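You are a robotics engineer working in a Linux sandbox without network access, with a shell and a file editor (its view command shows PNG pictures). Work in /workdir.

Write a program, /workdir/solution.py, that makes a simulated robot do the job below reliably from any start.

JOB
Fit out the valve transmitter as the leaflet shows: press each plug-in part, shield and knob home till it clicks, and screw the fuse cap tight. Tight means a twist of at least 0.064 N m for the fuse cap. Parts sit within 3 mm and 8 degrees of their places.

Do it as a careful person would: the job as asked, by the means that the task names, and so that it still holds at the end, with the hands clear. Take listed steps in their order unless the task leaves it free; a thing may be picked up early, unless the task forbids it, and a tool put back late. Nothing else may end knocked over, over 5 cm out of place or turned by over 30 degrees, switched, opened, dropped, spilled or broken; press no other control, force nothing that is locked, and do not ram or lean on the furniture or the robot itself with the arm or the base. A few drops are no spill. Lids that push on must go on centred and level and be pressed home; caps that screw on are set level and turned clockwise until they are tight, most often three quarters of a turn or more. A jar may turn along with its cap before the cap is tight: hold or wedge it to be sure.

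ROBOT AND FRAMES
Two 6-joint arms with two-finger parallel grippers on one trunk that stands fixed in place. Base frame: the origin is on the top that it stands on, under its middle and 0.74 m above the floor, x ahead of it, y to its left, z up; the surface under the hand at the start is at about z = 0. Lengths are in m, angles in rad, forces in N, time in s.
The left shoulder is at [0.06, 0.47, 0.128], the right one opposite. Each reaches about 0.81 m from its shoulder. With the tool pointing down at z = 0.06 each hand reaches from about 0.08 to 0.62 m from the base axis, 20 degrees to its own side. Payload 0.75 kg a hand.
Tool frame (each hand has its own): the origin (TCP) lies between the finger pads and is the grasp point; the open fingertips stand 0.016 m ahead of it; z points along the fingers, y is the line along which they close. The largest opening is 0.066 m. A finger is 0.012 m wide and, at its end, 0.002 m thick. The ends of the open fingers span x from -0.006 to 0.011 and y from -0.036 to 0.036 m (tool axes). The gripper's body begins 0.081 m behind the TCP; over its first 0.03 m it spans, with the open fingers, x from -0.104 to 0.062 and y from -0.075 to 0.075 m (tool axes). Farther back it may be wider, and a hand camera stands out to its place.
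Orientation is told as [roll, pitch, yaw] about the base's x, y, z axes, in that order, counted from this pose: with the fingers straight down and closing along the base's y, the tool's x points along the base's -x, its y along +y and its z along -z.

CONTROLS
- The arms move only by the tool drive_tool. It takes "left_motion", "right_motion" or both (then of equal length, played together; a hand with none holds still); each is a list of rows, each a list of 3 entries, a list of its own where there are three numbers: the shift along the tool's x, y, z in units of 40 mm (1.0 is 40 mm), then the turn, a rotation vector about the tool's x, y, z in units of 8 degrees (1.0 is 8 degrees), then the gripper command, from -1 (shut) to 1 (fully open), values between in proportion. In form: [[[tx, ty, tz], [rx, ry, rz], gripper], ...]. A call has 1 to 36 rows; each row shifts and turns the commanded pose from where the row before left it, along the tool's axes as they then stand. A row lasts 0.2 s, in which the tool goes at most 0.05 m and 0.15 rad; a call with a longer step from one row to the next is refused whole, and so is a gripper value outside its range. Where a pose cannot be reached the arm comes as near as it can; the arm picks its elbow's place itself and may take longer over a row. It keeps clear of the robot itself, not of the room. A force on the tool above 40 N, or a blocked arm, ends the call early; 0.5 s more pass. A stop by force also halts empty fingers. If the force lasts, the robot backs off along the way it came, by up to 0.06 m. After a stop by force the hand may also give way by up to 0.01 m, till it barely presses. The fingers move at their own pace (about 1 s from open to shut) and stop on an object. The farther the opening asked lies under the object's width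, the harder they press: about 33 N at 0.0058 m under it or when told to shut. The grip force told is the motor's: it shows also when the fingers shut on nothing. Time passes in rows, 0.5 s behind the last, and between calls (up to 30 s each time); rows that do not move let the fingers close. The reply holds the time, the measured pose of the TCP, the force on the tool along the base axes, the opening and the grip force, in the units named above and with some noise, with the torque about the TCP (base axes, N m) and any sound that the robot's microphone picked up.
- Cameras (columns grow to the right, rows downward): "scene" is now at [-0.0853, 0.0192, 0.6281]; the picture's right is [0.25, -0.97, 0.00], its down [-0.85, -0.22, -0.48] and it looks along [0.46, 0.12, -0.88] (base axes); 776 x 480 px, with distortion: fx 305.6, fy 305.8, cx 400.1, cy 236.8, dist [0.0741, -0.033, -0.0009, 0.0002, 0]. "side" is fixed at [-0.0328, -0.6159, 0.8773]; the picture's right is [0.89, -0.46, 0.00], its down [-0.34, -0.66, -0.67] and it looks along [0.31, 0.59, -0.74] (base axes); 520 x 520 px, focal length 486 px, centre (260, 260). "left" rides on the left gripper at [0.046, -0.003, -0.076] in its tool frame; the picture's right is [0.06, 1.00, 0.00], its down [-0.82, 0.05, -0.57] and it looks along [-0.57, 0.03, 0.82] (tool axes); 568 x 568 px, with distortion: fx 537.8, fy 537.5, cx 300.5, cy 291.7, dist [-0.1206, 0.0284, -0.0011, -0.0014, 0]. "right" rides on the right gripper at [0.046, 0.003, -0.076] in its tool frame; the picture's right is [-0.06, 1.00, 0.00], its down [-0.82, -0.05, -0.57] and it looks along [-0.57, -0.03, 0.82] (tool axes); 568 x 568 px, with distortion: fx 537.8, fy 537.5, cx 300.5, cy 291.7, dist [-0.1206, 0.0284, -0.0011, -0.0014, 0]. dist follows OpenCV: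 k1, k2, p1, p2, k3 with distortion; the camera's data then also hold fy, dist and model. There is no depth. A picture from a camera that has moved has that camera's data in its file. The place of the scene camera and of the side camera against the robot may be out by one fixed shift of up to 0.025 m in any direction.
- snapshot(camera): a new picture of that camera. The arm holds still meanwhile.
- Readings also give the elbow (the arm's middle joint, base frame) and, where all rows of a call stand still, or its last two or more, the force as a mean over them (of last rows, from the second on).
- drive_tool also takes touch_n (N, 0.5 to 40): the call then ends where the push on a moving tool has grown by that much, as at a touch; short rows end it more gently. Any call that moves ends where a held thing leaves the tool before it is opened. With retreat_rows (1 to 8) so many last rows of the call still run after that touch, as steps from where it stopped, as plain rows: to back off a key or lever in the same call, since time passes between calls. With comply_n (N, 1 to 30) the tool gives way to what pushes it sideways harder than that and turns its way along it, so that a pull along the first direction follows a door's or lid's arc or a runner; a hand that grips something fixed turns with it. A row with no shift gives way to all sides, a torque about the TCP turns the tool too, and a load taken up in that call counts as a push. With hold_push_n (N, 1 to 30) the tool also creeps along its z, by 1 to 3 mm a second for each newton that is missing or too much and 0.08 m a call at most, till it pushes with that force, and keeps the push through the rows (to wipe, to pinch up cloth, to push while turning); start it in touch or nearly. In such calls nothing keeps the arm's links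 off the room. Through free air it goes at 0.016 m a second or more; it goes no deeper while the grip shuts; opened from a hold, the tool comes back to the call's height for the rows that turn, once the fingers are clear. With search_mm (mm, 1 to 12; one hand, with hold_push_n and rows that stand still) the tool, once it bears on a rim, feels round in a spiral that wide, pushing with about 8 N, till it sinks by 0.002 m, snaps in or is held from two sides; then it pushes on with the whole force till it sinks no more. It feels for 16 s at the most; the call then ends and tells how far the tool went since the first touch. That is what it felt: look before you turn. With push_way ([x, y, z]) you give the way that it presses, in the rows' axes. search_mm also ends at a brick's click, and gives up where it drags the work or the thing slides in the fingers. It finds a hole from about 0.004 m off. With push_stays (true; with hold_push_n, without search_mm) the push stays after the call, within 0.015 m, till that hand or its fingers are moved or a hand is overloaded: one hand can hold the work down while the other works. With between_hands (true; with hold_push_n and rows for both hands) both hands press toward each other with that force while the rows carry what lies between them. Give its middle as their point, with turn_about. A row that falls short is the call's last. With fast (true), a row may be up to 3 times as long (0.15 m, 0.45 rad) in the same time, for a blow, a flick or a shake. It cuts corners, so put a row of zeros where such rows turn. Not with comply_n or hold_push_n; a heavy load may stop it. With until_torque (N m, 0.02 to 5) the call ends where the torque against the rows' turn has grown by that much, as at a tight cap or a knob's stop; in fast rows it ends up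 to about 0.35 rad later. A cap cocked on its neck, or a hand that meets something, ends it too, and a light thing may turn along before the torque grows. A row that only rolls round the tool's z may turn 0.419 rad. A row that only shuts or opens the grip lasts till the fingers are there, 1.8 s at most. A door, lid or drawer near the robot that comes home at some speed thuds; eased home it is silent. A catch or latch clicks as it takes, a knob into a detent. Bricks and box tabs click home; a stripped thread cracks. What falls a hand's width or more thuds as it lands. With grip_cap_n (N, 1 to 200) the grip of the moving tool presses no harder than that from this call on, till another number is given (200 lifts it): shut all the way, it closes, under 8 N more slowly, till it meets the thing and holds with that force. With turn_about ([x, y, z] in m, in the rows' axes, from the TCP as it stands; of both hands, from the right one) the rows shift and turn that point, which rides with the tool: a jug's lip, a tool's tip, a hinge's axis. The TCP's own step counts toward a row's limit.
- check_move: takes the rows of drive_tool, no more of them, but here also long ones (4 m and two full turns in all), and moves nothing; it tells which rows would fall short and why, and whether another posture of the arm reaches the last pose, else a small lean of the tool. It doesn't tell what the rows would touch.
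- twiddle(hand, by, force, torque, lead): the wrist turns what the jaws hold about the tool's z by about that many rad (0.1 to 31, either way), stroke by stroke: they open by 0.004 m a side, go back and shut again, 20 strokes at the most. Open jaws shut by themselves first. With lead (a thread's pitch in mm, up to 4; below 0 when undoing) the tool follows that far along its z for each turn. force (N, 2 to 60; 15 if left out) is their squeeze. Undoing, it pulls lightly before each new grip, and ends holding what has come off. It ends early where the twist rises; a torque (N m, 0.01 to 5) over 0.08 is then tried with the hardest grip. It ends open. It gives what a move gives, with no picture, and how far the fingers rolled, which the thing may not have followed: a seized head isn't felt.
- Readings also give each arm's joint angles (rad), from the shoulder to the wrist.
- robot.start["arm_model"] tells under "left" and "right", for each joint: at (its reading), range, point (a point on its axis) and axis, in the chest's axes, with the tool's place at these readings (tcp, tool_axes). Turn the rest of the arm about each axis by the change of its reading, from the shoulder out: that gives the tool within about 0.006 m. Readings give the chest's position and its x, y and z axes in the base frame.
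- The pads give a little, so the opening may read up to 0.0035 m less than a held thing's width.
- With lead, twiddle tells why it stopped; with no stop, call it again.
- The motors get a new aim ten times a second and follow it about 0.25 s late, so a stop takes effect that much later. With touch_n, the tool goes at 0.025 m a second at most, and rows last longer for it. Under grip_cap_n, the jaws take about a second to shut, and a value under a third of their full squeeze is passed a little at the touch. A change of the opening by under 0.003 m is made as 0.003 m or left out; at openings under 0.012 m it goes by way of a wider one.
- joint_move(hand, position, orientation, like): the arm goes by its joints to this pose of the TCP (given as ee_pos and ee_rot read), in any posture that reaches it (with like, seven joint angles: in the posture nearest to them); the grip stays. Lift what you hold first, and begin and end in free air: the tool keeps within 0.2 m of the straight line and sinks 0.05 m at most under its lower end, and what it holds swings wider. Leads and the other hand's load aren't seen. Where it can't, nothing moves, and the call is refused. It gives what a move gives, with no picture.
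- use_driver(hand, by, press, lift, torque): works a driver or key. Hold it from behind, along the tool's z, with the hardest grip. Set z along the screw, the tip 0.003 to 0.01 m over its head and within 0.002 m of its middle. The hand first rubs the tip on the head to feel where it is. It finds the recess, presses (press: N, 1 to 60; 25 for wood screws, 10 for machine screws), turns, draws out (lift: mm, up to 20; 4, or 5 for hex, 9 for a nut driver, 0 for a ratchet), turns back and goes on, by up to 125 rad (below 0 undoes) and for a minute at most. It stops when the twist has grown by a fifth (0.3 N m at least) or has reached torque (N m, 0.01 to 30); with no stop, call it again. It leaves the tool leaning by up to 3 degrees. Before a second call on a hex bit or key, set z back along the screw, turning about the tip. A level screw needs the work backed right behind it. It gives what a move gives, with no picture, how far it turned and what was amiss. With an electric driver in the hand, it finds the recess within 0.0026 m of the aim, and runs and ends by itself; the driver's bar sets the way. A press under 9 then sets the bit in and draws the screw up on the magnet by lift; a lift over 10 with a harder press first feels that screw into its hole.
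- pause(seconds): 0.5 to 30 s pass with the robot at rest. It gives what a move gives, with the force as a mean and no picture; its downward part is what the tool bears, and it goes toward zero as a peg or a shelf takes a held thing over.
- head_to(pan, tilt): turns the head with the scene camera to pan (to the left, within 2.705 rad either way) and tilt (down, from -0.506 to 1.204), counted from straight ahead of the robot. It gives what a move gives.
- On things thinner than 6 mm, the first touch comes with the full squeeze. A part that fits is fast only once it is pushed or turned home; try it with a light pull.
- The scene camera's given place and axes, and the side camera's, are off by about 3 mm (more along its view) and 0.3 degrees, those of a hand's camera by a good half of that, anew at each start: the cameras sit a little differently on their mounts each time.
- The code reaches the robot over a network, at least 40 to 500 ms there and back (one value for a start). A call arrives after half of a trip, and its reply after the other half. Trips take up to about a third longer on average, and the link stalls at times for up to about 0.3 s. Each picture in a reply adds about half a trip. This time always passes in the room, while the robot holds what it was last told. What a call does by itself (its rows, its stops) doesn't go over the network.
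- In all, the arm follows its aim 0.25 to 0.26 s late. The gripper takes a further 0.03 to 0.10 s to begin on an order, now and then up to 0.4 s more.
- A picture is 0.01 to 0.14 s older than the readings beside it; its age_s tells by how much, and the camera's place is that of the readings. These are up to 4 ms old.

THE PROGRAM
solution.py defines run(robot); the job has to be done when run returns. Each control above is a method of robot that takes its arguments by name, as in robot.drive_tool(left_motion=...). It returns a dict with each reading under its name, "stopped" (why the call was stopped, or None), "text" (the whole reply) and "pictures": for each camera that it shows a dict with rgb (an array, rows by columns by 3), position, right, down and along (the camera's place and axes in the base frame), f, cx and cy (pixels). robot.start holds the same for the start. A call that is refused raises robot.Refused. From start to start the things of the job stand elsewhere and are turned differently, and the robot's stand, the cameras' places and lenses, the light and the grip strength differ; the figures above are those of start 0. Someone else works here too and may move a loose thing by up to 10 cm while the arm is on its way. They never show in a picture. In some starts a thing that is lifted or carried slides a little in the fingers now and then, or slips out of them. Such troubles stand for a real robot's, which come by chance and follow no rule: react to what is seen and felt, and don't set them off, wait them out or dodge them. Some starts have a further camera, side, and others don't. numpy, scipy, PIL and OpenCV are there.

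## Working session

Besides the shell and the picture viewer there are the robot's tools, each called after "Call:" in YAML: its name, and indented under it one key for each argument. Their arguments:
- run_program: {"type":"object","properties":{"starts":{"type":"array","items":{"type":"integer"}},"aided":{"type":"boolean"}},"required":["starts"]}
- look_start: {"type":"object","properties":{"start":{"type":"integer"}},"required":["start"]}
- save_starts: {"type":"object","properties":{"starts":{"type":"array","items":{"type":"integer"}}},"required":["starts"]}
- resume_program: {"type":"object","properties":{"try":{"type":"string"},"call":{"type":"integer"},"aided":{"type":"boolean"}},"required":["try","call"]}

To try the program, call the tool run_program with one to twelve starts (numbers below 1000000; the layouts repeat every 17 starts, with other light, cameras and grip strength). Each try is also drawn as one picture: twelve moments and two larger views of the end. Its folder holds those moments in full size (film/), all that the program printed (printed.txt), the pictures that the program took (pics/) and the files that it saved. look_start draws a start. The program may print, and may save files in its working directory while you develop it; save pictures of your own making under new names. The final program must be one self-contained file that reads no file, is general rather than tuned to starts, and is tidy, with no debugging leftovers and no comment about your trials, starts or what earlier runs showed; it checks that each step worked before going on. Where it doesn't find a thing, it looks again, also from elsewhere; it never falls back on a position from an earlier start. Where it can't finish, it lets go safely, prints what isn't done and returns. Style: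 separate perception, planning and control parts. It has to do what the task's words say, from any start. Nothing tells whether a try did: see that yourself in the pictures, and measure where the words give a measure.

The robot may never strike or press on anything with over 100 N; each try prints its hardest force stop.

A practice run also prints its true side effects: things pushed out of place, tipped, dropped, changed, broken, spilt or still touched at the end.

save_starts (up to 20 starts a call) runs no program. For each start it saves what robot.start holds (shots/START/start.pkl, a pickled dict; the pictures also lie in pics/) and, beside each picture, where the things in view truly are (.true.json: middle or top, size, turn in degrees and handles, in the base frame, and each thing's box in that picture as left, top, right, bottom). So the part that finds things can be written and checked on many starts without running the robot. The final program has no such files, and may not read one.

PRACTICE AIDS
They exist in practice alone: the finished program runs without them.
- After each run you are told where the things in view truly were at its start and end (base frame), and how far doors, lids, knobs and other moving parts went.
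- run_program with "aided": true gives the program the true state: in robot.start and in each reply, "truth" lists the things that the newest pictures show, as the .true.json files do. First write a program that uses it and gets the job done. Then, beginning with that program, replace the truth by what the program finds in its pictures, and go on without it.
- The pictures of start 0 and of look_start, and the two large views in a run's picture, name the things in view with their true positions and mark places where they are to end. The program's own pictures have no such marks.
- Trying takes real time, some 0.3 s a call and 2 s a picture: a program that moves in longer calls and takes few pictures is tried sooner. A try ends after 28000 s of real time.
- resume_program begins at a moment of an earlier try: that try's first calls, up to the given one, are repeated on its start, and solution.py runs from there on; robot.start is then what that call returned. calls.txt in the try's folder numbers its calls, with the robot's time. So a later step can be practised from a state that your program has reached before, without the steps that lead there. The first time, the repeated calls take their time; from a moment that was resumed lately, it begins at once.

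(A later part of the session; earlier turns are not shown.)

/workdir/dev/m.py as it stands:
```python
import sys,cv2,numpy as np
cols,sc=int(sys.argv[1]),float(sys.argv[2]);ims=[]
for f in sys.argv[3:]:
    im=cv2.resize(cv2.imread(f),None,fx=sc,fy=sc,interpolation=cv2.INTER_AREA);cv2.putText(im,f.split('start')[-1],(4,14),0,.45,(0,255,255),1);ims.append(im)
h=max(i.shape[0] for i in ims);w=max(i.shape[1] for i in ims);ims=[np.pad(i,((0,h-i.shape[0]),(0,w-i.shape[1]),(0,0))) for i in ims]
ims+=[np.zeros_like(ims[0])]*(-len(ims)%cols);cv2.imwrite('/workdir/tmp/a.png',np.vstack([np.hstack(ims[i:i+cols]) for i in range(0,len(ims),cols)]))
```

Call:
run_program:
  starts: [345,348,349,354,342,346,350,351]

```text
start 345: the program ran to its end; ended at 3000 s after 1355 calls; force stops 0; side effects: none; picture: runs/053_start345/film.png
truly, at the start (base frame, m): anode cooler middle [0.131, 0.15, 0.009], turned -34.0 degrees; anode cooler middle [0.02, 0.346, 0.009], turned -140.0 degrees; cartridge fuse middle [0.432, -0.273, 0.019], turned -145.0 degrees; output valve middle [0.14, 0.211, 0.019], turned 82.0 degrees; output valve middle [0.235, 0.477, 0.018], turned -127.0 degrees; tank coil middle [0.564, 0.348, 0.015], turned 7.0 degrees; antenna relay middle [0.435, 0.085, 0.014], turned -169.0 degrees; small valve middle [0.41, -0.321, 0.01], turned 101.0 degrees; valve shield middle [0.381, -0.21, 0.016], turned -71.0 degrees; small valve middle [0.327, -0.353, 0.01], turned -175.0 degrees; valve shield middle [0.27, -0.343, 0.016], turned -101.0 degrees; small valve middle [0.279, -0.442, 0.01], turned -85.0 degrees; valve shield middle [0.392, -0.414, 0.016], turned -6.0 degrees; red crystal middle [0.136, -0.349, 0.005], turned -173.0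 degrees; yellow crystal middle [0.151, -0.214, 0.005], turned -137.0 degrees; blue crystal middle [0.343, -0.272, 0.005], turned -104.0 degrees
truly, at the end (base frame, m): anode cooler middle [0.354, -0.008, 0.153], turned 25.0 degrees; anode cooler middle [0.354, 0.058, 0.153], turned -12.0 degrees; cartridge fuse middle [0.286, 0.164, 0.069], turned -160.0 degrees; output valve middle [0.354, -0.008, 0.102], turned 76.0 degrees; output valve middle [0.354, 0.058, 0.102], turned 55.0 degrees; tank coil middle [0.354, -0.074, 0.084], turned 85.0 degrees; antenna relay middle [0.286, 0.112, 0.073], turned 180.0 degrees; small valve middle [0.292, 0.0, 0.077], turned -95.0 degrees; valve shield middle [0.292, 0.058, 0.08], turned -179.0 degrees; small valve middle [0.292, -0.058, 0.077], turned -78.0 degrees; valve shield middle [0.292, 0.0, 0.08], turned -104.0 degrees; small valve middle [0.292, 0.058, 0.077], turned -109.0 degrees; valve shield middle [0.292, -0.058, 0.08], turned -124.0 degrees; red crystal middle [0.236, 0.158, 0.064], turned -89.0 degrees; yellow crystal middle [0.236, 0.108, 0.064], turned -90.0 degrees; blue crystal middle [0.239, 0.054, 0.065], turned 88.0 degrees
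Trying again: the blue crystal does not go in.
Trying again: the fingers have missed the blue crystal.
Trying again: the fingers have missed the blue crystal.
Trying again: the fingers have missed the blue crystal.
Trying again: the fingers have missed the blue crystal.
Trying again: the fingers have missed the blue crystal.
Stopped: the blue crystal could not be fitted.
Not done: blue crystal, knob, knob

start 348: the program ran to its end; ended at 2512 s after 1175 calls; force stops 0; side effects: none; picture: runs/053_start348/film.png
truly, at the start (base frame, m): anode cooler middle [0.431, 0.451, 0.009], turned -179.0 degrees; anode cooler middle [0.463, 0.225, 0.009], turned 109.0 degrees; cartridge fuse middle [0.149, -0.264, 0.019], turned 62.0 degrees; output valve middle [0.208, 0.362, 0.018], turned -1.0 degrees; output valve middle [0.44, 0.355, 0.018], turned -86.0 degrees; tank coil middle [0.554, 0.259, 0.015], turned -180.0 degrees; antenna relay middle [0.315, 0.378, 0.014], turned 41.0 degrees; small valve middle [0.344, -0.419, 0.01], turned 74.0 degrees; valve shield middle [0.119, -0.141, 0.016], turned -75.0 degrees; small valve middle [0.474, -0.412, 0.01], turned 149.0 degrees; valve shield middle [0.561, -0.43, 0.016], turned -12.0 degrees; small valve middle [0.486, -0.514, 0.01], turned -114.0 degrees; valve shield middle [0.541, -0.34, 0.016], turned 171.0 degrees; red crystal middle [0.227, -0.258, 0.005], turned -39.0 degrees; yellow crystal middle [0.225, -0.331, 0.005], turned -31.0 degrees; blue crystal middle [0.237, -0.52, 0.005], turned 142.0 degrees
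truly, at the end (base frame, m): anode cooler middle [0.404, -0.058, 0.153], turned 18.0 degrees; anode cooler middle [0.404, 0.008, 0.153], turned 64.0 degrees; cartridge fuse middle [0.336, 0.114, 0.069], turned -28.0 degrees; output valve middle [0.404, -0.058, 0.102], turned 102.0 degrees; output valve middle [0.404, 0.008, 0.102], turned 109.0 degrees; tank coil middle [0.404, -0.124, 0.084], turned 162.0 degrees; antenna relay middle [0.335, 0.062, 0.073], turned 180.0 degrees; small valve middle [0.342, -0.108, 0.077], turned -77.0 degrees; valve shield middle [0.342, 0.008, 0.08], turned -142.0 degrees; small valve middle [0.342, 0.008, 0.077], turned -139.0 degrees; valve shield middle [0.342, -0.05, 0.08], turned -117.0 degrees; small valve middle [0.342, -0.05, 0.077], turned -139.0 degrees; valve shield middle [0.342, -0.108, 0.08], turned -164.0 degrees; red crystal middle [0.286, 0.108, 0.064], turned -90.0 degrees; yellow crystal middle [0.286, 0.058, 0.064], turned -90.0 degrees; blue crystal middle [0.286, 0.008, 0.064], turned -90.0 degrees
Trying again: the small valve does not go in.

start 349: the program ran to its end; ended at 2202 s after 1023 calls; force stops 0; side effects: none; picture: runs/053_start349/film.png
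truly, at the start (base frame, m): anode cooler middle [0.148, 0.187, 0.009], turned 37.0 degrees; anode cooler middle [0.214, 0.499, 0.009], turned 12.0 degrees; cartridge fuse middle [0.454, -0.398, 0.019], turned 154.0 degrees; output valve middle [0.482, 0.327, 0.018], turned 130.0 degrees; output valve middle [0.428, 0.449, 0.018], turned -161.0 degrees; tank coil middle [0.399, 0.28, 0.015], turned -75.0 degrees; antenna relay middle [0.076, 0.206, 0.014], turned 138.0 degrees; small valve middle [0.098, -0.167, 0.01], turned 6.0 degrees; valve shield middle [0.299, -0.47, 0.016], turned 70.0 degrees; small valve middle [0.476, -0.342, 0.01], turned -26.0 degrees; valve shield middle [0.144, -0.079, 0.016], turned 104.0 degrees; small valve middle [0.408, -0.33, 0.01], turned -169.0 degrees; valve shield middle [0.042, -0.315, 0.016], turned -17.0 degrees; red crystal middle [0.429, -0.141, 0.005], turned 168.0 degrees; yellow crystal middle [0.413, -0.236, 0.005], turned -93.0 degrees; blue crystal middle [0.364, -0.162, 0.005], turned 8.0 degrees
truly, at the end (base frame, m): anode cooler middle [0.355, 0.058, 0.153], turned 127.0 degrees; anode cooler middle [0.354, -0.008, 0.153], turned 102.0 degrees; cartridge fuse middle [0.286, 0.164, 0.069], turned 137.0 degrees; output valve middle [0.354, -0.008, 0.102], turned 26.0 degrees; output valve middle [0.354, 0.058, 0.102], turned 27.0 degrees; tank coil middle [0.354, -0.074, 0.084], turned 64.0 degrees; antenna relay middle [0.286, 0.112, 0.072], turned -180.0 degrees; small valve middle [0.292, -0.058, 0.077], turned -101.0 degrees; valve shield middle [0.292, 0.058, 0.08], turned -116.0 degrees; small valve middle [0.292, 0.058, 0.077], turned -123.0 degrees; valve shield middle [0.292, 0.0, 0.08], turned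 -88.0 degrees; small valve middle [0.292, 0.0, 0.077], turned -93.0 degrees; valve shield middle [0.292, -0.058, 0.08], turned -62.0 degrees; red crystal middle [0.236, 0.158, 0.064], turned -89.0 degrees; yellow crystal middle [0.236, 0.108, 0.064], turned -90.0 degrees; blue crystal middle [0.236, 0.058, 0.064], turned -90.0 degrees

start 354: the program ran to its end; ended at 2543 s after 1213 calls; force stops 1, the hardest at 42 N; side effects: none; picture: runs/053_start354/film.png
truly, at the start (base frame, m): anode cooler middle [0.431, 0.145, 0.009], turned -90.0 degrees; anode cooler middle [0.177, 0.433, 0.009], turned -83.0 degrees; cartridge fuse middle [0.379, -0.247, 0.019], turned -33.0 degrees; output valve middle [0.438, 0.372, 0.018], turned 3.0 degrees; output valve middle [0.294, 0.496, 0.018], turned -132.0 degrees; tank coil middle [0.509, 0.259, 0.015], turned -136.0 degrees; antenna relay middle [0.127, 0.203, 0.014], turned 170.0 degrees; small valve middle [0.449, 0.001, 0.01], turned -56.0 degrees; valve shield middle [0.391, -0.483, 0.016], turned -152.0 degrees; small valve middle [0.084, -0.07, 0.01], turned 27.0 degrees; valve shield middle [0.445, -0.078, 0.016], turned 85.0 degrees; small valve middle [0.495, -0.366, 0.01], turned -175.0 degrees; valve shield middle [0.411, -0.394, 0.016], turned 124.0 degrees; red crystal middle [0.237, -0.437, 0.005], turned -72.0 degrees; yellow crystal middle [0.309, -0.387, 0.005], turned 127.0 degrees; blue crystal middle [0.247, -0.39, 0.005], turned -106.0 degrees
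truly, at the end (base frame, m): anode cooler middle [0.354, -0.008, 0.153], turned -16.0 degrees; anode cooler middle [0.354, 0.058, 0.153], turned 7.0 degrees; cartridge fuse middle [0.286, 0.164, 0.069], turned -74.0 degrees; output valve middle [0.354, -0.008, 0.102], turned 25.0 degrees; output valve middle [0.354, 0.058, 0.102], turned 12.0 degrees; tank coil middle [0.354, -0.074, 0.084], turned 83.0 degrees; antenna relay middle [0.286, 0.112, 0.072], turned -90.0 degrees; valve shield middle [0.292, 0.058, 0.08], turned -108.0 degrees; small valve middle [0.292, 0.0, 0.077], turned -122.0 degrees; valve shield middle [0.292, 0.0, 0.08], turned -90.0 degrees; small valve middle [0.292, 0.058, 0.077], turned -108.0 degrees; valve shield middle [0.292, -0.058, 0.08], turned -148.0 degrees; red crystal middle [0.236, 0.158, 0.064], turned -90.0 degrees; yellow crystal middle [0.236, 0.108, 0.064], turned -90.0 degrees; blue crystal middle [0.236, 0.058, 0.064], turned -90.0 degrees; fuse cap middle [0.286, 0.164, 0.081], turned -179.0 degrees
Trying again: the relay has slipped out of the fingers.

start 342: the program ran to its end; ended at 2495 s after 1102 calls; force stops 0; side effects: none; picture: runs/053_start342/film.png
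truly, at the start (base frame, m): anode cooler middle [0.154, 0.082, 0.009], turned -42.0 degrees; anode cooler middle [0.102, 0.158, 0.009], turned -122.0 degrees; cartridge fuse middle [0.207, -0.072, 0.019], turned 34.0 degrees; output valve middle [0.512, 0.434, 0.018], turned -178.0 degrees; output valve middle [0.562, 0.27, 0.018], turned -4.0 degrees; tank coil middle [0.457, 0.177, 0.015], turned -170.0 degrees; antenna relay middle [0.225, 0.43, 0.014], turned -59.0 degrees; small valve middle [0.164, 0.003, 0.01], turned 92.0 degrees; valve shield middle [0.126, -0.31, 0.016], turned 107.0 degrees; small valve middle [0.539, -0.309, 0.01], turned 138.0 degrees; valve shield middle [0.479, -0.185, 0.016], turned 173.0 degrees; small valve middle [0.183, -0.118, 0.01], turned 87.0 degrees; valve shield middle [0.406, -0.298, 0.016], turned -160.0 degrees; red crystal middle [0.481, -0.268, 0.005], turned 84.0 degrees; yellow crystal middle [0.453, -0.353, 0.005], turned 81.0 degrees; blue crystal middle [0.495, -0.143, 0.005], turned 55.0 degrees
truly, at the end (base frame, m): anode cooler middle [0.404, 0.008, 0.153], turned 37.0 degrees; anode cooler middle [0.404, -0.058, 0.153], turned -24.0 degrees; cartridge fuse middle [0.336, 0.114, 0.069], turned 94.0 degrees; output valve middle [0.404, -0.058, 0.102], turned 27.0 degrees; output valve middle [0.404, 0.008, 0.102], turned 108.0 degrees; tank coil middle [0.404, -0.124, 0.084], turned 172.0 degrees; antenna relay middle [0.336, 0.062, 0.072], turned 180.0 degrees; small valve middle [0.342, -0.108, 0.077], turned -79.0 degrees; valve shield middle [0.342, 0.008, 0.08], turned 173.0 degrees; small valve middle [0.342, 0.008, 0.077], turned -138.0 degrees; valve shield middle [0.342, -0.05, 0.08], turned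 -165.0 degrees; small valve middle [0.342, -0.05, 0.077], turned -139.0 degrees; valve shield middle [0.342, -0.108, 0.08], turned -118.0 degrees; red crystal middle [0.286, 0.108, 0.064], turned 90.0 degrees; yellow crystal middle [0.286, 0.058, 0.064], turned -90.0 degrees; blue crystal middle [0.286, 0.008, 0.064], turned -90.0 degrees

start 346: the program ran to its end; ended at 2190 s after 1061 calls; force stops 0; side effects: none; picture: runs/053_start346/film.png
truly, at the start (base frame, m): anode cooler middle [0.235, 0.51, 0.009], turned 73.0 degrees; anode cooler middle [0.434, 0.262, 0.009], turned -61.0 degrees; cartridge fuse middle [0.347, -0.266, 0.019], turned -136.0 degrees; output valve middle [0.094, 0.241, 0.018], turned -76.0 degrees; output valve middle [0.119, 0.058, 0.018], turned 85.0 degrees; tank coil middle [0.234, 0.419, 0.015], turned 153.0 degrees; antenna relay middle [0.418, 0.502, 0.014], turned 69.0 degrees; small valve middle [0.445, -0.183, 0.01], turned 1.0 degrees; valve shield middle [0.075, -0.228, 0.016], turned 66.0 degrees; small valve middle [0.414, -0.416, 0.01], turned -92.0 degrees; valve shield middle [0.45, -0.011, 0.016], turned 114.0 degrees; small valve middle [0.35, -0.331, 0.01], turned -143.0 degrees; valve shield middle [0.105, -0.328, 0.016], turned 106.0 degrees; red crystal middle [0.294, -0.377, 0.005], turned -141.0 degrees; yellow crystal middle [0.174, -0.184, 0.005], turned -27.0 degrees; blue crystal middle [0.172, -0.377, 0.005], turned 167.0 degrees
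truly, at the end (base frame, m): anode cooler middle [0.354, -0.008, 0.153], turned 132.0 degrees; anode cooler middle [0.354, 0.058, 0.153], turned -62.0 degrees; cartridge fuse middle [0.286, 0.164, 0.069], turned 179.0 degrees; output valve middle [0.354, 0.058, 0.102], turned 57.0 degrees; output valve middle [0.354, -0.008, 0.102], turned 27.0 degrees; tank coil middle [0.354, -0.074, 0.084], turned 179.0 degrees; antenna relay middle [0.286, 0.112, 0.072], turned 180.0 degrees; small valve middle [0.292, -0.058, 0.077], turned -75.0 degrees; valve shield middle [0.292, 0.058, 0.08], turned 89.0 degrees; small valve middle [0.292, 0.0, 0.077], turned -124.0 degrees; valve shield middle [0.292, 0.0, 0.08], turned -90.0 degrees; small valve middle [0.292, 0.058, 0.077], turned -123.0 degrees; valve shield middle [0.292, -0.058, 0.08], turned -159.0 degrees; red crystal middle [0.236, 0.158, 0.064], turned -90.0 degrees; yellow crystal middle [0.236, 0.108, 0.064], turned -90.0 degrees; blue crystal middle [0.236, 0.058, 0.064], turned -90.0 degrees
Trying again: the fingers do not get down to the shield.

start 350: the program ran to its end; ended at 2237 s after 1064 calls; force stops 0; side effects: none; picture: runs/053_start350/film.png
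truly, at the start (base frame, m): anode cooler middle [0.133, -0.024, 0.009], turned 167.0 degrees; anode cooler middle [0.152, 0.366, 0.009], turned -40.0 degrees; cartridge fuse middle [0.215, -0.114, 0.019], turned -46.0 degrees; output valve middle [0.516, 0.473, 0.018], turned 106.0 degrees; output valve middle [0.145, 0.192, 0.018], turned -78.0 degrees; tank coil middle [0.35, 0.496, 0.015], turned 91.0 degrees; antenna relay middle [0.468, 0.289, 0.014], turned -103.0 degrees; small valve middle [0.613, -0.218, 0.01], turned -22.0 degrees; valve shield middle [0.499, -0.195, 0.016], turned -140.0 degrees; small valve middle [0.493, -0.287, 0.01], turned -18.0 degrees; valve shield middle [0.163, -0.347, 0.016], turned -136.0 degrees; small valve middle [0.479, -0.027, 0.01], turned 151.0 degrees; valve shield middle [0.213, -0.429, 0.016], turned -157.0 degrees; red crystal middle [0.212, -0.275, 0.005], turned 41.0 degrees; yellow crystal middle [0.468, -0.415, 0.005], turned -30.0 degrees; blue crystal middle [0.268, -0.488, 0.005], turned 73.0 degrees
truly, at the end (base frame, m): anode cooler middle [0.404, -0.058, 0.153], turned 75.0 degrees; anode cooler middle [0.404, 0.008, 0.153], turned 97.0 degrees; cartridge fuse middle [0.336, 0.114, 0.069], turned -61.0 degrees; output valve middle [0.404, -0.058, 0.102], turned 26.0 degrees; output valve middle [0.404, 0.008, 0.102], turned 57.0 degrees; tank coil middle [0.404, -0.124, 0.084], turned 99.0 degrees; antenna relay middle [0.336, 0.062, 0.072], turned -180.0 degrees; small valve middle [0.342, -0.108, 0.077], turned -79.0 degrees; valve shield middle [0.342, 0.008, 0.08], turned -166.0 degrees; small valve middle [0.342, -0.05, 0.077], turned -138.0 degrees; valve shield middle [0.342, -0.05,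 0.08], turned -92.0 degrees; small valve middle [0.342, 0.008, 0.077], turned -139.0 degrees; valve shield middle [0.342, -0.108, 0.08], turned -120.0 degrees; red crystal middle [0.286, 0.108, 0.064], turned -90.0 degrees; yellow crystal middle [0.286, 0.058, 0.064], turned -90.0 degrees; blue crystal middle [0.286, 0.008, 0.064], turned -90.0 degrees

start 351: the program ran to its end; ended at 2173 s after 1042 calls; force stops 0; side effects: none; picture: runs/053_start351/film.png
truly, at the start (base frame, m): anode cooler middle [0.17, 0.154, 0.009], turned 105.0 degrees; anode cooler middle [0.48, 0.3, 0.009], turned -45.0 degrees; cartridge fuse middle [0.19, -0.349, 0.019], turned -101.0 degrees; output valve middle [0.186, 0.017, 0.018], turned 174.0 degrees; output valve middle [0.256, 0.416, 0.018], turned 19.0 degrees; tank coil middle [0.464, 0.211, 0.015], turned -97.0 degrees; antenna relay middle [0.499, 0.359, 0.014], turned 165.0 degrees; small valve middle [0.452, -0.273, 0.01], turned -83.0 degrees; valve shield middle [0.416, -0.332, 0.016], turned -142.0 degrees; small valve middle [0.184, -0.144, 0.01], turned -23.0 degrees; valve shield middle [0.461, -0.199, 0.016], turned -105.0 degrees; small valve middle [0.508, -0.369, 0.01], turned 0.0 degrees; valve shield middle [0.452, -0.442, 0.016], turned 83.0 degrees; red crystal middle [0.25, -0.415, 0.005], turned 97.0 degrees; yellow crystal middle [0.362, -0.399, 0.005], turned 1.0 degrees; blue crystal middle [0.314, -0.467, 0.005], turned 53.0 degrees
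truly, at the end (base frame, m): anode cooler middle [0.404, -0.058, 0.153], turned 166.0 degrees; anode cooler middle [0.404, 0.008, 0.153], turned -150.0 degrees; cartridge fuse middle [0.336, 0.114, 0.069], turned 63.0 degrees; output valve middle [0.404, 0.008, 0.102], turned 27.0 degrees; output valve middle [0.404, -0.058, 0.102], turned 116.0 degrees; tank coil middle [0.404, -0.124, 0.084], turned 90.0 degrees; antenna relay middle [0.336, 0.062, 0.072], turned 180.0 degrees; small valve middle [0.342, -0.108, 0.077], turned -79.0 degrees; valve shield middle [0.342, 0.008, 0.08], turned -138.0 degrees; small valve middle [0.342, 0.008, 0.077], turned 161.0 degrees; valve shield middle [0.342, -0.05, 0.08], turned -178.0 degrees; small valve middle [0.342, -0.05, 0.077], turned -139.0 degrees; valve shield middle [0.342, -0.108, 0.08], turned -154.0 degrees; red crystal middle [0.286, 0.108, 0.064], turned 90.0 degrees; yellow crystal middle [0.286, 0.058, 0.064], turned -89.0 degrees; blue crystal middle [0.286, 0.008, 0.064], turned -90.0 degrees
```

```bash
cd /workdir; awk '/STEP 16/,/END/' runs/053_start345/out.txt | grep -v -e settle -e travel -e " track" | cut -c1-170 | sed 's/  */ /g' | head -130; ls runs/053_start345/*.jpg | tail -32 | xargs -n1 basename | tr '\n' ' '
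```

```text
STEP 16 blue crystal #970 clicks 0
MOVE #970 t=2101.7 blue crystal lying [ 339.7 -272.8 4.8] right tau 95 [14. 0. 5.5] -> lying [ 446.3 -532.9 4.5] cost 41.365 35.0 35.0 cpu 392
 before grasp 0.594 0.591 [-0.6 0.2 -0.8 2.1 -0.1 -0. ]
 way round blue crystal 0.466 0.584 0.588
 shut 17.8 19.0 [-0.3 -0.2 -0.2] [-0.4 -0.3 -0.1]
 in hand 0.496 [ 0.9 0. 0.6 -0.1 0.1 -0.2]
 in hand 0.445 [ 0.7 -0. 0.5 0.3 0.1 0.1]
 slide 0.0 [0. 0.] 0.409 0.409 0.409 down [-0.1 1. ]
 in hand 0.496 [ 0.5 -0.1 0.2 0.1 -0. 0.2]
 slide 0.0 [0. 0.] 0.416 0.416 0.416 down [-0.1 1. ]
 in hand 0.574 [ 0.4 0. 0.1 -0.1 -0. 0.2]
 let go
MOVE #992 t=2158.5 blue crystal lying [ 446.2 -520.8 4.5] right tau 40 [16. 0. 28.] -> racked [ 231.4 -260.8 10.5] cost 30.816 35.0 35.0 cpu 411
 before grasp 0.614 0.757 [ 0.3 0.3 -1.5 2.4 -2.5 -0.1]
 way round blue crystal 0.079 0.757 0.756
 shut 17.8 19.0 [ 0.3 0.5 -1.3] [ 0.1 0.4 -1.3]
 in hand 0.398 [ 1.2 0. 0.2 0. -1.5 0. ]
 in hand 0.399 [ 1.2 0. 0.2 0. -1.5 0. ]
 slide 0.0 [0. 0.] 0.509 0.509 0.509 down [0.8 0.6]
 in hand 0.506 [ 0.1 0. 0.3 0. -0.8 0. ]
 slide 0.0 [0. 0.] 0.378 0.378 0.378 down [-0.6 0.8]
 in hand 0.468 [ 0. -0. 0.2 0.1 -0.5 0.3]
 chassis [ 0. -0.] 0.0 0
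 hover [ 0.1 -0.7 10. 1.5 -1.4 1.6]
 sink 0 [ 0.1 -1.1 3.5 1.4 0.6 2.4] [-2.1 0.1 -1.2]
 sink 0 [ 0. -0.7 0.3 -0.2 1.5 -0.4] [ 0.4 0.1 -1.5]
 OUTCOME home [ 231.4 -260.8 10.5]
 let go
MOVE #1016 t=2215.0 blue crystal racked [ 231.4 -260.8 22.5] right tau -10 [ 0. 1. 35.5] -> fitted [234.5 57.2 54. ] cost 12.163 25.0 25.0 cpu 414
 before grasp 0.661 0.665 [-0.1 -0.5 0. 2. 3.3 -6.1]
 shut 7.8 9.0 [ 0.9 0.2 -0.4] [ 1.1 0.3 -0.3]
 in hand 0.381 [-0.2 -0.1 -0.1 -0.1 1.9 -0.6]
 in hand 0.389 [-0.2 0.1 0.1 -0. 1.4 -0.6]
 slide 0.0 [0. 0.] 0.34 0.34 0.34 down [0.2 1. ]
 in hand 0.478 [-0. 0.1 -0.2 -0.1 0.9 0. ]
 slide 0.0 [0. 0.] 0.322 0.322 0.324 down [0.2 1. ]
 in hand 0.444 [-0. -0. -0. -0.1 0.3 -0. ]
 chassis [-0.2 -0.4] 0.867 50
 hover [-0.3 0.6 10.5 4.2 1.1 1.2]
 sink 0 [ 0.6 0.5 6.4 4.3 -3.8 2.2] [ 0.6 -1.1 1.2]
 sink 0 [ 0.7 1.5 7.3 10.2 -3.7 -1.9] [-1.6 -5.6 -1.2]
 sink 3 [ 0.7 0.7 6.3 5.2 -1.8 -0.5] [-1.6 -3.7 7.1]
 sink 6 [ 0.7 0.6 6.2 3.2 -1.9 -0.4] [-1.2 -1. 12. ]
 sink 9 [ 0.6 0.6 6.2 5.2 0.1 -0.1] [-1.8 -4.4 11.3]
 OUTCOME blocked [234.5 57.2 54. ]
 slide 0.0 [0. 0.] 0.324 0.324 0.324 down [0.2 1. ]
 in hand 0.46 [ 0.1 -0.2 0.1 -2.4 -0.4 0.4]
 chassis [0.1 0.1] 0.846 52
 hover [ 0.2 0.3 11.6 4.8 -0.2 0.4]
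 sink 0 [ 0.1 1.2 9.2 4.7 -0.2 0.3] [-2.6 -7.9 -2.2]
 sink 0 [ 1.2 0.9 6.9 4.8 -4.2 0.5] [-1.9 -5. -0.9]
 sink 0 [ 1.2 1. 6.9 8.8 -6.1 -1. ] [-0.7 -0.6 2.5]
 sink 3 [ 1. 0.6 6.6 8.8 -3.1 -0.4] [-1.9 -7.1 4.5]
 sink 6 [ 1. 0.4 6.5 4.8 -4.2 1.5] [-3.2 -7.9 7.3]
 sink 9 [ 0.9 0.4 6.5 4.8 -2.2 1.8] [-0.7 1.3 15. ]
 sink 12 [ 0.9 0.3 6.4 4.8 -2.2 1.8] [-0.6 0.6 15.4]
 OUTCOME blocked [234.5 57.2 54. ]
 slide 0.0 [0. 0.] 0.353 0.353 0.353 down [0.2 1. ]
 in hand 0.398 [ 0. -0. 0.1 -1.8 -0.6 0.1]
 chassis [-0.1 0.2] 0.871 54
 hover [ 0.6 0.6 11.3 3. -1.8 0.3]
 sink 0 [ 0.5 0.2 7.5 3. -1.8 0.2] [-2.3 -6.5 -2.7]
 sink 0 [ 0.7 0.8 7.3 10. -2.6 -0.2] [-0.9 -2.1 0.1]
 sink 3 [ 0.9 0.8 7.2 10. -4.6 -0.5] [ 0.1 -0.1 9.5]
 sink 6 [ 0.9 0.7 7.3 8. -4.6 -0.5] [-1.9 -5.2 6.7]
 sink 9 [ 0.9 0.5 7.1 8. -2.7 -0.1] [-1. -3.9 10.5]
 sink 12 [ 1.3 -0.2 6.5 5. -4.7 -0.5] [ 2.3 4.6 20.3]
 OUTCOME blocked [234.5 57.2 54. ]
 slide 3.0 [0. 0.] 0.31 0.218 0.31 down [0.2 1. ]
 in hand 0.48 [-0. -0.2 0.2 -4. 0.7 -0. ]
 chassis [0. 0.1] 0.861 56
 hover [-0.4 -1. 9.4 -2.7 0.1 -0.3]
 sink 0 [-0.3 1.4 6.2 6.2 0.2 -2.5] [-1.4 -1.7 -2. ]
 sink 0 [-0. 2.1 5.1 9.4 -2.7 3. ] [2.4 7.2 2.9]
 sink 0 [ 0.5 2.4 5.1 8.4 -4.7 0.7] [1.8 7.3 4.1]
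 sink 3 [ 0.4 2.2 4.9 9.3 -2.7 -1. ] [-1.7 -6.2 4.9]
 sink 6 [ 0.3 2.2 4.9 9.3 -0.7 -0.7] [-0.1 -2.1 10.3]
 sink 9 [ 0.3 2.2 4.8 7.3 -0.8 -0.7] [-1.6 -1.4 10.6]
 sink 12 [ 0.4 2.3 4.7 7.3 -0.8 -0.7] [ 0.2 2. 14.6]
 OUTCOME blocked [234.5 57.2 54. ]
 slide -6.0 [ 0.5 -1. ] 0.347 0.125 0.353 down [0.1 1. ]
 in hand 0.521 [ 0. 0. -0.1 0.5 0.2 0.1]
 chassis [-0.1 0.2] 0.873 46
 hover [-0. -0.2 12.1 1.1 -0.9 -3.2]
 sink 0 [ 0.3 0.7 11.8 8.1 -0.8 -3.3] [0.5 1.2 3.9]
 sink 3 [-0. -0.1 8.8 -0.8 -1. 1.8] [-1.7 -3. 7.1]
 sink 3 [-0. -0.1 8.8 -0.8 -1. 1.8] [ 0.7 0.9 11.5]
 sink 6 [-0. -0. 8.7 3.2 -1.9 1.5] [-1.2 -3.6 9.9]
 sink 9 [-0.1 -0. 8.7 3.2 -1.9 1.5] [ 1.6 4. 13.9]
 sink 12 [-0.1 -0.1 8.7 3.2 -1.9 1.5] [-0.5 1.5 16.1]
 OUTCOME blocked [234.5 57.2 54. ]
 slide -3.0 [ 0. -0.5] 0.268 0.2 0.269 down [0.2 1. ]
 in hand 0.473 [-0. 0.2 -0.2 0. 0. -0.1]
 ADAPT [ -0.4 -0.1 1.8 2.5 -114.5 -0.7]
 slide 0.0 [0. 0.] 0.351 0.351 0.351 down [0.3 1. ]
 in hand 0.446 [-0. 0.1 -0.2 -0. 0.5 -0. ]
 chassis [-0. 0.1] 0.838 57
 hover [-0.4 0.7 10.5 0.9 0.5 -1.7]
 sink 0 [-0.5 2.5 6.7 8. -1.3 -0.5] [0.9 7.6 3.3]
 sink 0 [-0.2 3.8 6.1 17. -3.1 0.7] [1.4 3.3 0.6]
 sink 3 [-0.2 3.5 6. 14. -3.1 0.8] [-1.5 -0.4 3.5]
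 sink 6 [-0.2 3.5 6. 12. -1.2 1.5] [0.1 0.8 9.7]
 sink 9 [-0.2 3.5 5.9 10. -1.3 1.5] [ 1. 3.5 11.6]
 sink 12 [-0.2 3.5 5.9 10. -1.3 1.5] [-0.8 -0.5 13.1]
 OUTCOME blocked [234.5 57.2 54. ]
TROUBLE the blue crystal does not go in
search [0.2 0.1 0.1] 4 {'blue crystal': 1} [('knob', 'standing', 1.12), ('knob', 'standing', 1.04)]
 askew blue crystal [0.87, 0.91, 0.92, 0.95, 0.95]
 way round blue crystal 0.014 0.885 0.878
 examine blue crystal 0.613 3
MOVE #1139 t=2452.9 blue crystal racked [234.7 56. 68.2] left tau -55 [-0. -9. 35.5] -> racked [ 231.4 -260.8 10.5] cost 38.706 14.0 25.0 cpu 454
 before grasp 0.47 0.632 [ -0.6 -0. 1.6 -3.3 -12.3 -27. ]
 shut 7.1 9.0 [ 0.2 1. -0.2] [0.3 0.1 0.3]
 in hand 0.496 [-0.3 0.9 0.3 -0.1 1.7 -0.4]
 in hand 0.498 [-0.3 0.5 -0.8 -0.4 1.6 -0.3]
 slide 0.0 [0. 0.] 0.406 0.406 0.431 down [-0.6 0.8]
 in hand 0.483 [-0.1 0.7 -0.5 -0.3 0.2 -0.3]
 slide 0.0 [0. 0.] 0.526 0.526 0.533 down [0.8 0.6]
 in hand 0.595 [ 0.1 0.1 0.1 -0.1 -1.1 0.1]
 chassis [ 0. -0.] 0.0 0
 hover [ 0.8 0.3 10.4 2.6 2.4 -6.1]
 sink 0 [ 0.6 -0.3 5.7 -2.3 -1. 0.3] [-2.6 7.5 0.6]
 STOPPED stopped in row 5 (left hand): the held thing left the tool; the commanded pose is now the measured one
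 sink 0 [ 0.7 -0.5 0.1 -3.5 -2.6 2.1] [-2.4 2.7 -0.3]
 OUTCOME home [ 231.4 -260.8 10.5]
 let go
MOVE #1163 t=2504.3 blue crystal racked [ 231.4 -260.8 22.5] right tau 5 [ 0. 3. 35.5] -> fitted [234.5 57.2 54. ] cost 12.445 25.0 25.0 cpu 457
 before grasp 0.459 0.607 [ -9.1 -0.3 0.4 -36.2 55. 204.2]
MOVE #1166 t=2516.1 blue crystal racked [ 222.9 -260.6 22.9] right tau 20 [ 0. 5. 33.] -> fitted [234.5 57.2 54. ] cost 12.489 25.0 25.0 cpu 459
 before grasp 0.351 0.436 [-0.4 -2.5 0.1 -8.2 13.8 50.6]
o1168_pre.jpg o1180_pre.jpg o1182_pre.jpg o1194_pre.jpg o1216_askew.jpg o1218_askew.jpg o1220_askew.jpg o1222_askew.jpg o1225_askew.jpg o1237_askew.jpg o1239_askew.jpg o1241_askew.jpg o1241_examine.jpg o1243_askew.jpg o1243_examine.jpg o1246_askew.jpg o1248_examine.jpg o1250_examine.jpg o1252_pre.jpg o1260_ref.jpg o1262_held.jpg o1264_held.jpg o1277_pre.jpg o1279_examine.jpg o1279_pre.jpg o1281_pre.jpg o1289_ref.jpg o1291_held.jpg o1294_held.jpg o1327_pre.jpg o1329_pre.jpg o1344_pre.jpg 
```

```bash
cd /workdir && awk '/MOVE #1166/,/END/' runs/053_start345/out.txt | grep -v -e settle -e travel -e " track" -e sink -e "in hand" | cut -c1-150 | sed 's/  */ /g' | head -70; R=runs/053_start345; ls $R/*.jpg | xargs -n1 basename | awk '$0>"o1015" && $0<"o1170"' | tr '\n' ' '; python dev/m.py 4 0.56 $R/o1018_pre.jpg $R/o1030_held.jpg $(ls $R/*held.jpg | awk -F/ '$3>"o1035" && $3<"o1112"') $R/o11[23]*examine.jpg $R/o1165_pre.jpg $R/o1168_pre.jpg $R/o1344_pre.jpg
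```

```text
MOVE #1166 t=2516.1 blue crystal racked [ 222.9 -260.6 22.9] right tau 20 [ 0. 5. 33.] -> fitted [234.5 57.2 54. ] cost 12.489 25.0 25.0 cpu 459
 before grasp 0.351 0.436 [-0.4 -2.5 0.1 -8.2 13.8 50.6]
 shut 0.0 9.0 [-0.7 -1. -0.6] [-0.4 -0.7 -0.2]
TROUBLE the fingers have missed the blue crystal
MOVE #1177 t=2535.2 blue crystal racked [ 222.6 -258.2 22.9] right tau 5 [ 0. 3. 35.5] -> fitted [234.5 57.2 54. ] cost 12.516 25.0 25.0 cpu 45
 before grasp 0.454 0.404 [ 7.8 -3.8 0.8 -38.8 -59.1 32.4]
MOVE #1180 t=2544.3 blue crystal racked [ 230.4 -259.7 23.4] right tau 5 [ 0. 3. 35.5] -> fitted [234.5 57.2 54. ] cost 12.481 25.0 25.0 cpu 46
 before grasp 0.388 0.225 [ 0.5 -0.1 -0. -6.6 -17.5 -15.2]
 shut 0.0 9.0 [-0.5 -0.8 -0. ] [ 0. -0.8 0.2]
TROUBLE the fingers have missed the blue crystal
MOVE #1191 t=2561.4 blue crystal racked [ 230.7 -259.6 23.4] right tau 30 [ 0. 6. 30.5] -> fitted [234.5 57.2 54. ] cost 13.123 25.0 25.0 cpu 4
 before grasp 0.317 0.36 [ -0.3 -0.6 0. 19.2 -13.3 -27.6]
 shut 0.0 9.0 [-0.6 -0.7 -0.4] [-0.5 -0.3 -0.3]
TROUBLE the fingers have missed the blue crystal
search [ 0.2 -0.3 0. ] 5 {'blue crystal': 1} [('knob', 'standing', 1.12), ('knob', 'standing', 1.04)]
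 askew blue crystal [1.05, 1.06, 1.07, 1.08, 1.09]
 way round blue crystal 0.0 0.0 0.0
 examine blue crystal 0.0 0
search [ 0.2 -0.3 0. ] 5 {'blue crystal': 1} [('knob', 'standing', 1.12), ('knob', 'standing', 1.04)]
 askew blue crystal [0.59, 0.59, 0.59, 0.6, 0.63]
 way round blue crystal -0.076 0.466 0.483
 examine blue crystal 0.888 4
MOVE #1250 t=2723.1 blue crystal racked [ 230.9 -260.6 16.1] right tau 30 [15. 0. 30.5] -> racked [ 231.4 -260.8 10.5] cost 33.273 35.0 35.0 cp
 before grasp 0.538 0.556 [ 0.4 -0.3 0.3 -11.4 -25.9 -12.9]
 shut 17.6 19.0 [-0.4 -0.8 -0.7] [-0.7 -0.1 -0.6]
 slide 0.0 [0. 0.] 0.294 0.294 0.294 down [0.3 0.9]
 slide 0.0 [0. 0.] 0.286 0.286 0.286 down [-0.5 0.9]
 chassis [ 0. -0.] 0.0 0
 hover [-0.7 0. 10.9 -1.6 1.7 0.6]
 OUTCOME home [ 231.4 -260.8 10.5]
 let go
MOVE #1274 t=2780.2 blue crystal racked [ 231.4 -260.8 22.5] right tau 20 [ 0. 5. 33.] -> fitted [234.5 57.2 54. ] cost 12.384 25.0 25.0 cpu 533
 before grasp 0.472 0.471 [ -4.3 1.6 -0.8 54.4 -145.9 -39.8]
MOVE #1277 t=2786.1 blue crystal racked [ 226.7 -256.9 21.5] right tau 5 [ 0. 3. 35.5] -> fitted [234.5 57.2 54. ] cost 12.886 25.0 25.0 cpu 53
 before grasp 0.271 0.137 [ 0.9 -0.9 -0.1 63.8 -59.9 0.3]
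 examine blue crystal 0.517 1
MOVE #1279 t=2789.0 blue crystal racked [ 232.9 -261. 17.7] right tau 0 [-2. 0. 35.5] -> fitted [234.5 57.2 54. ] cost 19.237 27.0 35.0 cpu 53
 before grasp 0.553 0.704 [ -0.2 -0. -0.2 -19.2 3.7 -43.7]
 shut 17.8 19.0 [-0.9 -0.7 -0. ] [-0.8 -0.6 0.1]
 slide 0.0 [0. 0.] 0.197 0.197 0.203 down [-0.7 0.7]
 slide 0.0 [0. 0.] 0.125 0.125 0.131 down [-0. 1.]
 chassis [ 0.2 -0. ] 0.68 72
 hover [ 0. 0.8 9.4 1.4 -1.3 -0.3]
 OUTCOME silent [234.5 57.2 54. ]
 let go
 press left [[-100. 0. 0.]
 [ 0. 100. 0.]
 [ 0. 0. -100.]]
 press 0 [ 0.1 -0.3 -2. 0.8 1.3 0.1] [-1.1 0.3 2.3]
 press 0 [ 0.1 -0.6 -4.3 0.9 1.3 0.3] [ 0.6 -1.1 3.2]
 press 0 [ 0.2 0.2 -6.4 2.9 2. 0.5] [ 1.2 -1.4 2.7]
 press 0 [-0.1 -0.1 -8. 5. 1.9 0.6] [-1.7 -0.7 7.3]
MOVE #1324 t=2874.6 blue crystal racked [234.5 57.2 66. ] right tau 20 [ 0. 5. 33.] -> racked [ 231.4 -260.8 10.5] cost 28.54 25.0 25.0 cpu 554
 before grasp 0.449 0.384 [ 0.6 -0.1 0.2 2.9 -98.7 10.9]
MOVE #1327 t=2896.1 blue crystal racked [235.1 57.3 66.1] right tau 20 [ 0. 5. 33.] -> racked [ 231.4 -260.8 10.5] cost 29.809 17.0 25.0 cpu 574
 before grasp 0.481 0.369 [ 0.6 -0.1 0.1 -6.9 -75.1 35.6]
 shut 0.0 9.0 [ 0.4 -0.4 0.3] [ 1.1 -0.5 0.1]
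TROUBLE the fingers have missed the blue crystal
MOVE #1340 t=2942.4 blue crystal racked [235.4 57.3 66.2] right tau 5 [ 0. 0. 33.] -> racked [ 231.4 -260.8 10.5] cost 30.85 35.0 35.0 cpu 596
 before grasp 0.454 0.34 [ 0.6 0.4 -0.1 21.5 42.8 -23.3]
 shut 0.0 19.0 [ 0.2 0. -0.3] [ 0.4 1. -0.5]
TROUBLE the fingers have missed the blue crystal
END #1355 3000.2 rss 335 cpu 597
o1019_pre.jpg o1027_ref.jpg o1029_held.jpg o1031_held.jpg o1042_held.jpg o1056_held.jpg o1068_held.jpg o1082_held.jpg o1094_held.jpg o1096_held.jpg o1126_askew.jpg o1126_examine.jpg o1128_askew.jpg o1130_askew.jpg o1130_examine.jpg o1132_askew.jpg o1136_askew.jpg o1139_examine.jpg o1141_pre.jpg o1151_ref.jpg o1153_held.jpg o1155_held.jpg o1166_pre.jpg o1168_pre.jpg [ WARN:0@0.026] global loadsave.cpp:275 findDecoder imread_('runs/053_start345/o1018_pre.jpg'): can't open/read file: check file path/integrity
Traceback (most recent call last):
  File "/workdir/dev/m.py", line 4, in <module>
    im=cv2.resize(cv2.imread(f),None,fx=sc,fy=sc,interpolation=cv2.INTER_AREA);cv2.putText(im,f.split('start')[-1],(4,14),0,.45,(0,255,255),1);ims.append(im)
cv2.error: OpenCV(4.12.0) /io/opencv/modules/imgproc/src/resize.cpp:4208: error: (-215:Assertion failed) !ssize.empty() in function 'resize'
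```

```bash
cd /workdir && R=runs/053_start345; python dev/m.py 4 0.62 $R/o1019_pre.jpg $R/o1031_held.jpg $R/o1056_held.jpg $R/o1096_held.jpg $R/o1139_examine.jpg $R/o1141_pre.jpg $R/o1155_held.jpg $R/o1166_pre.jpg $R/o1250_examine.jpg $R/o1277_pre.jpg $R/o1294_held.jpg $R/o1344_pre.jpg
```

```text
(no output)
```

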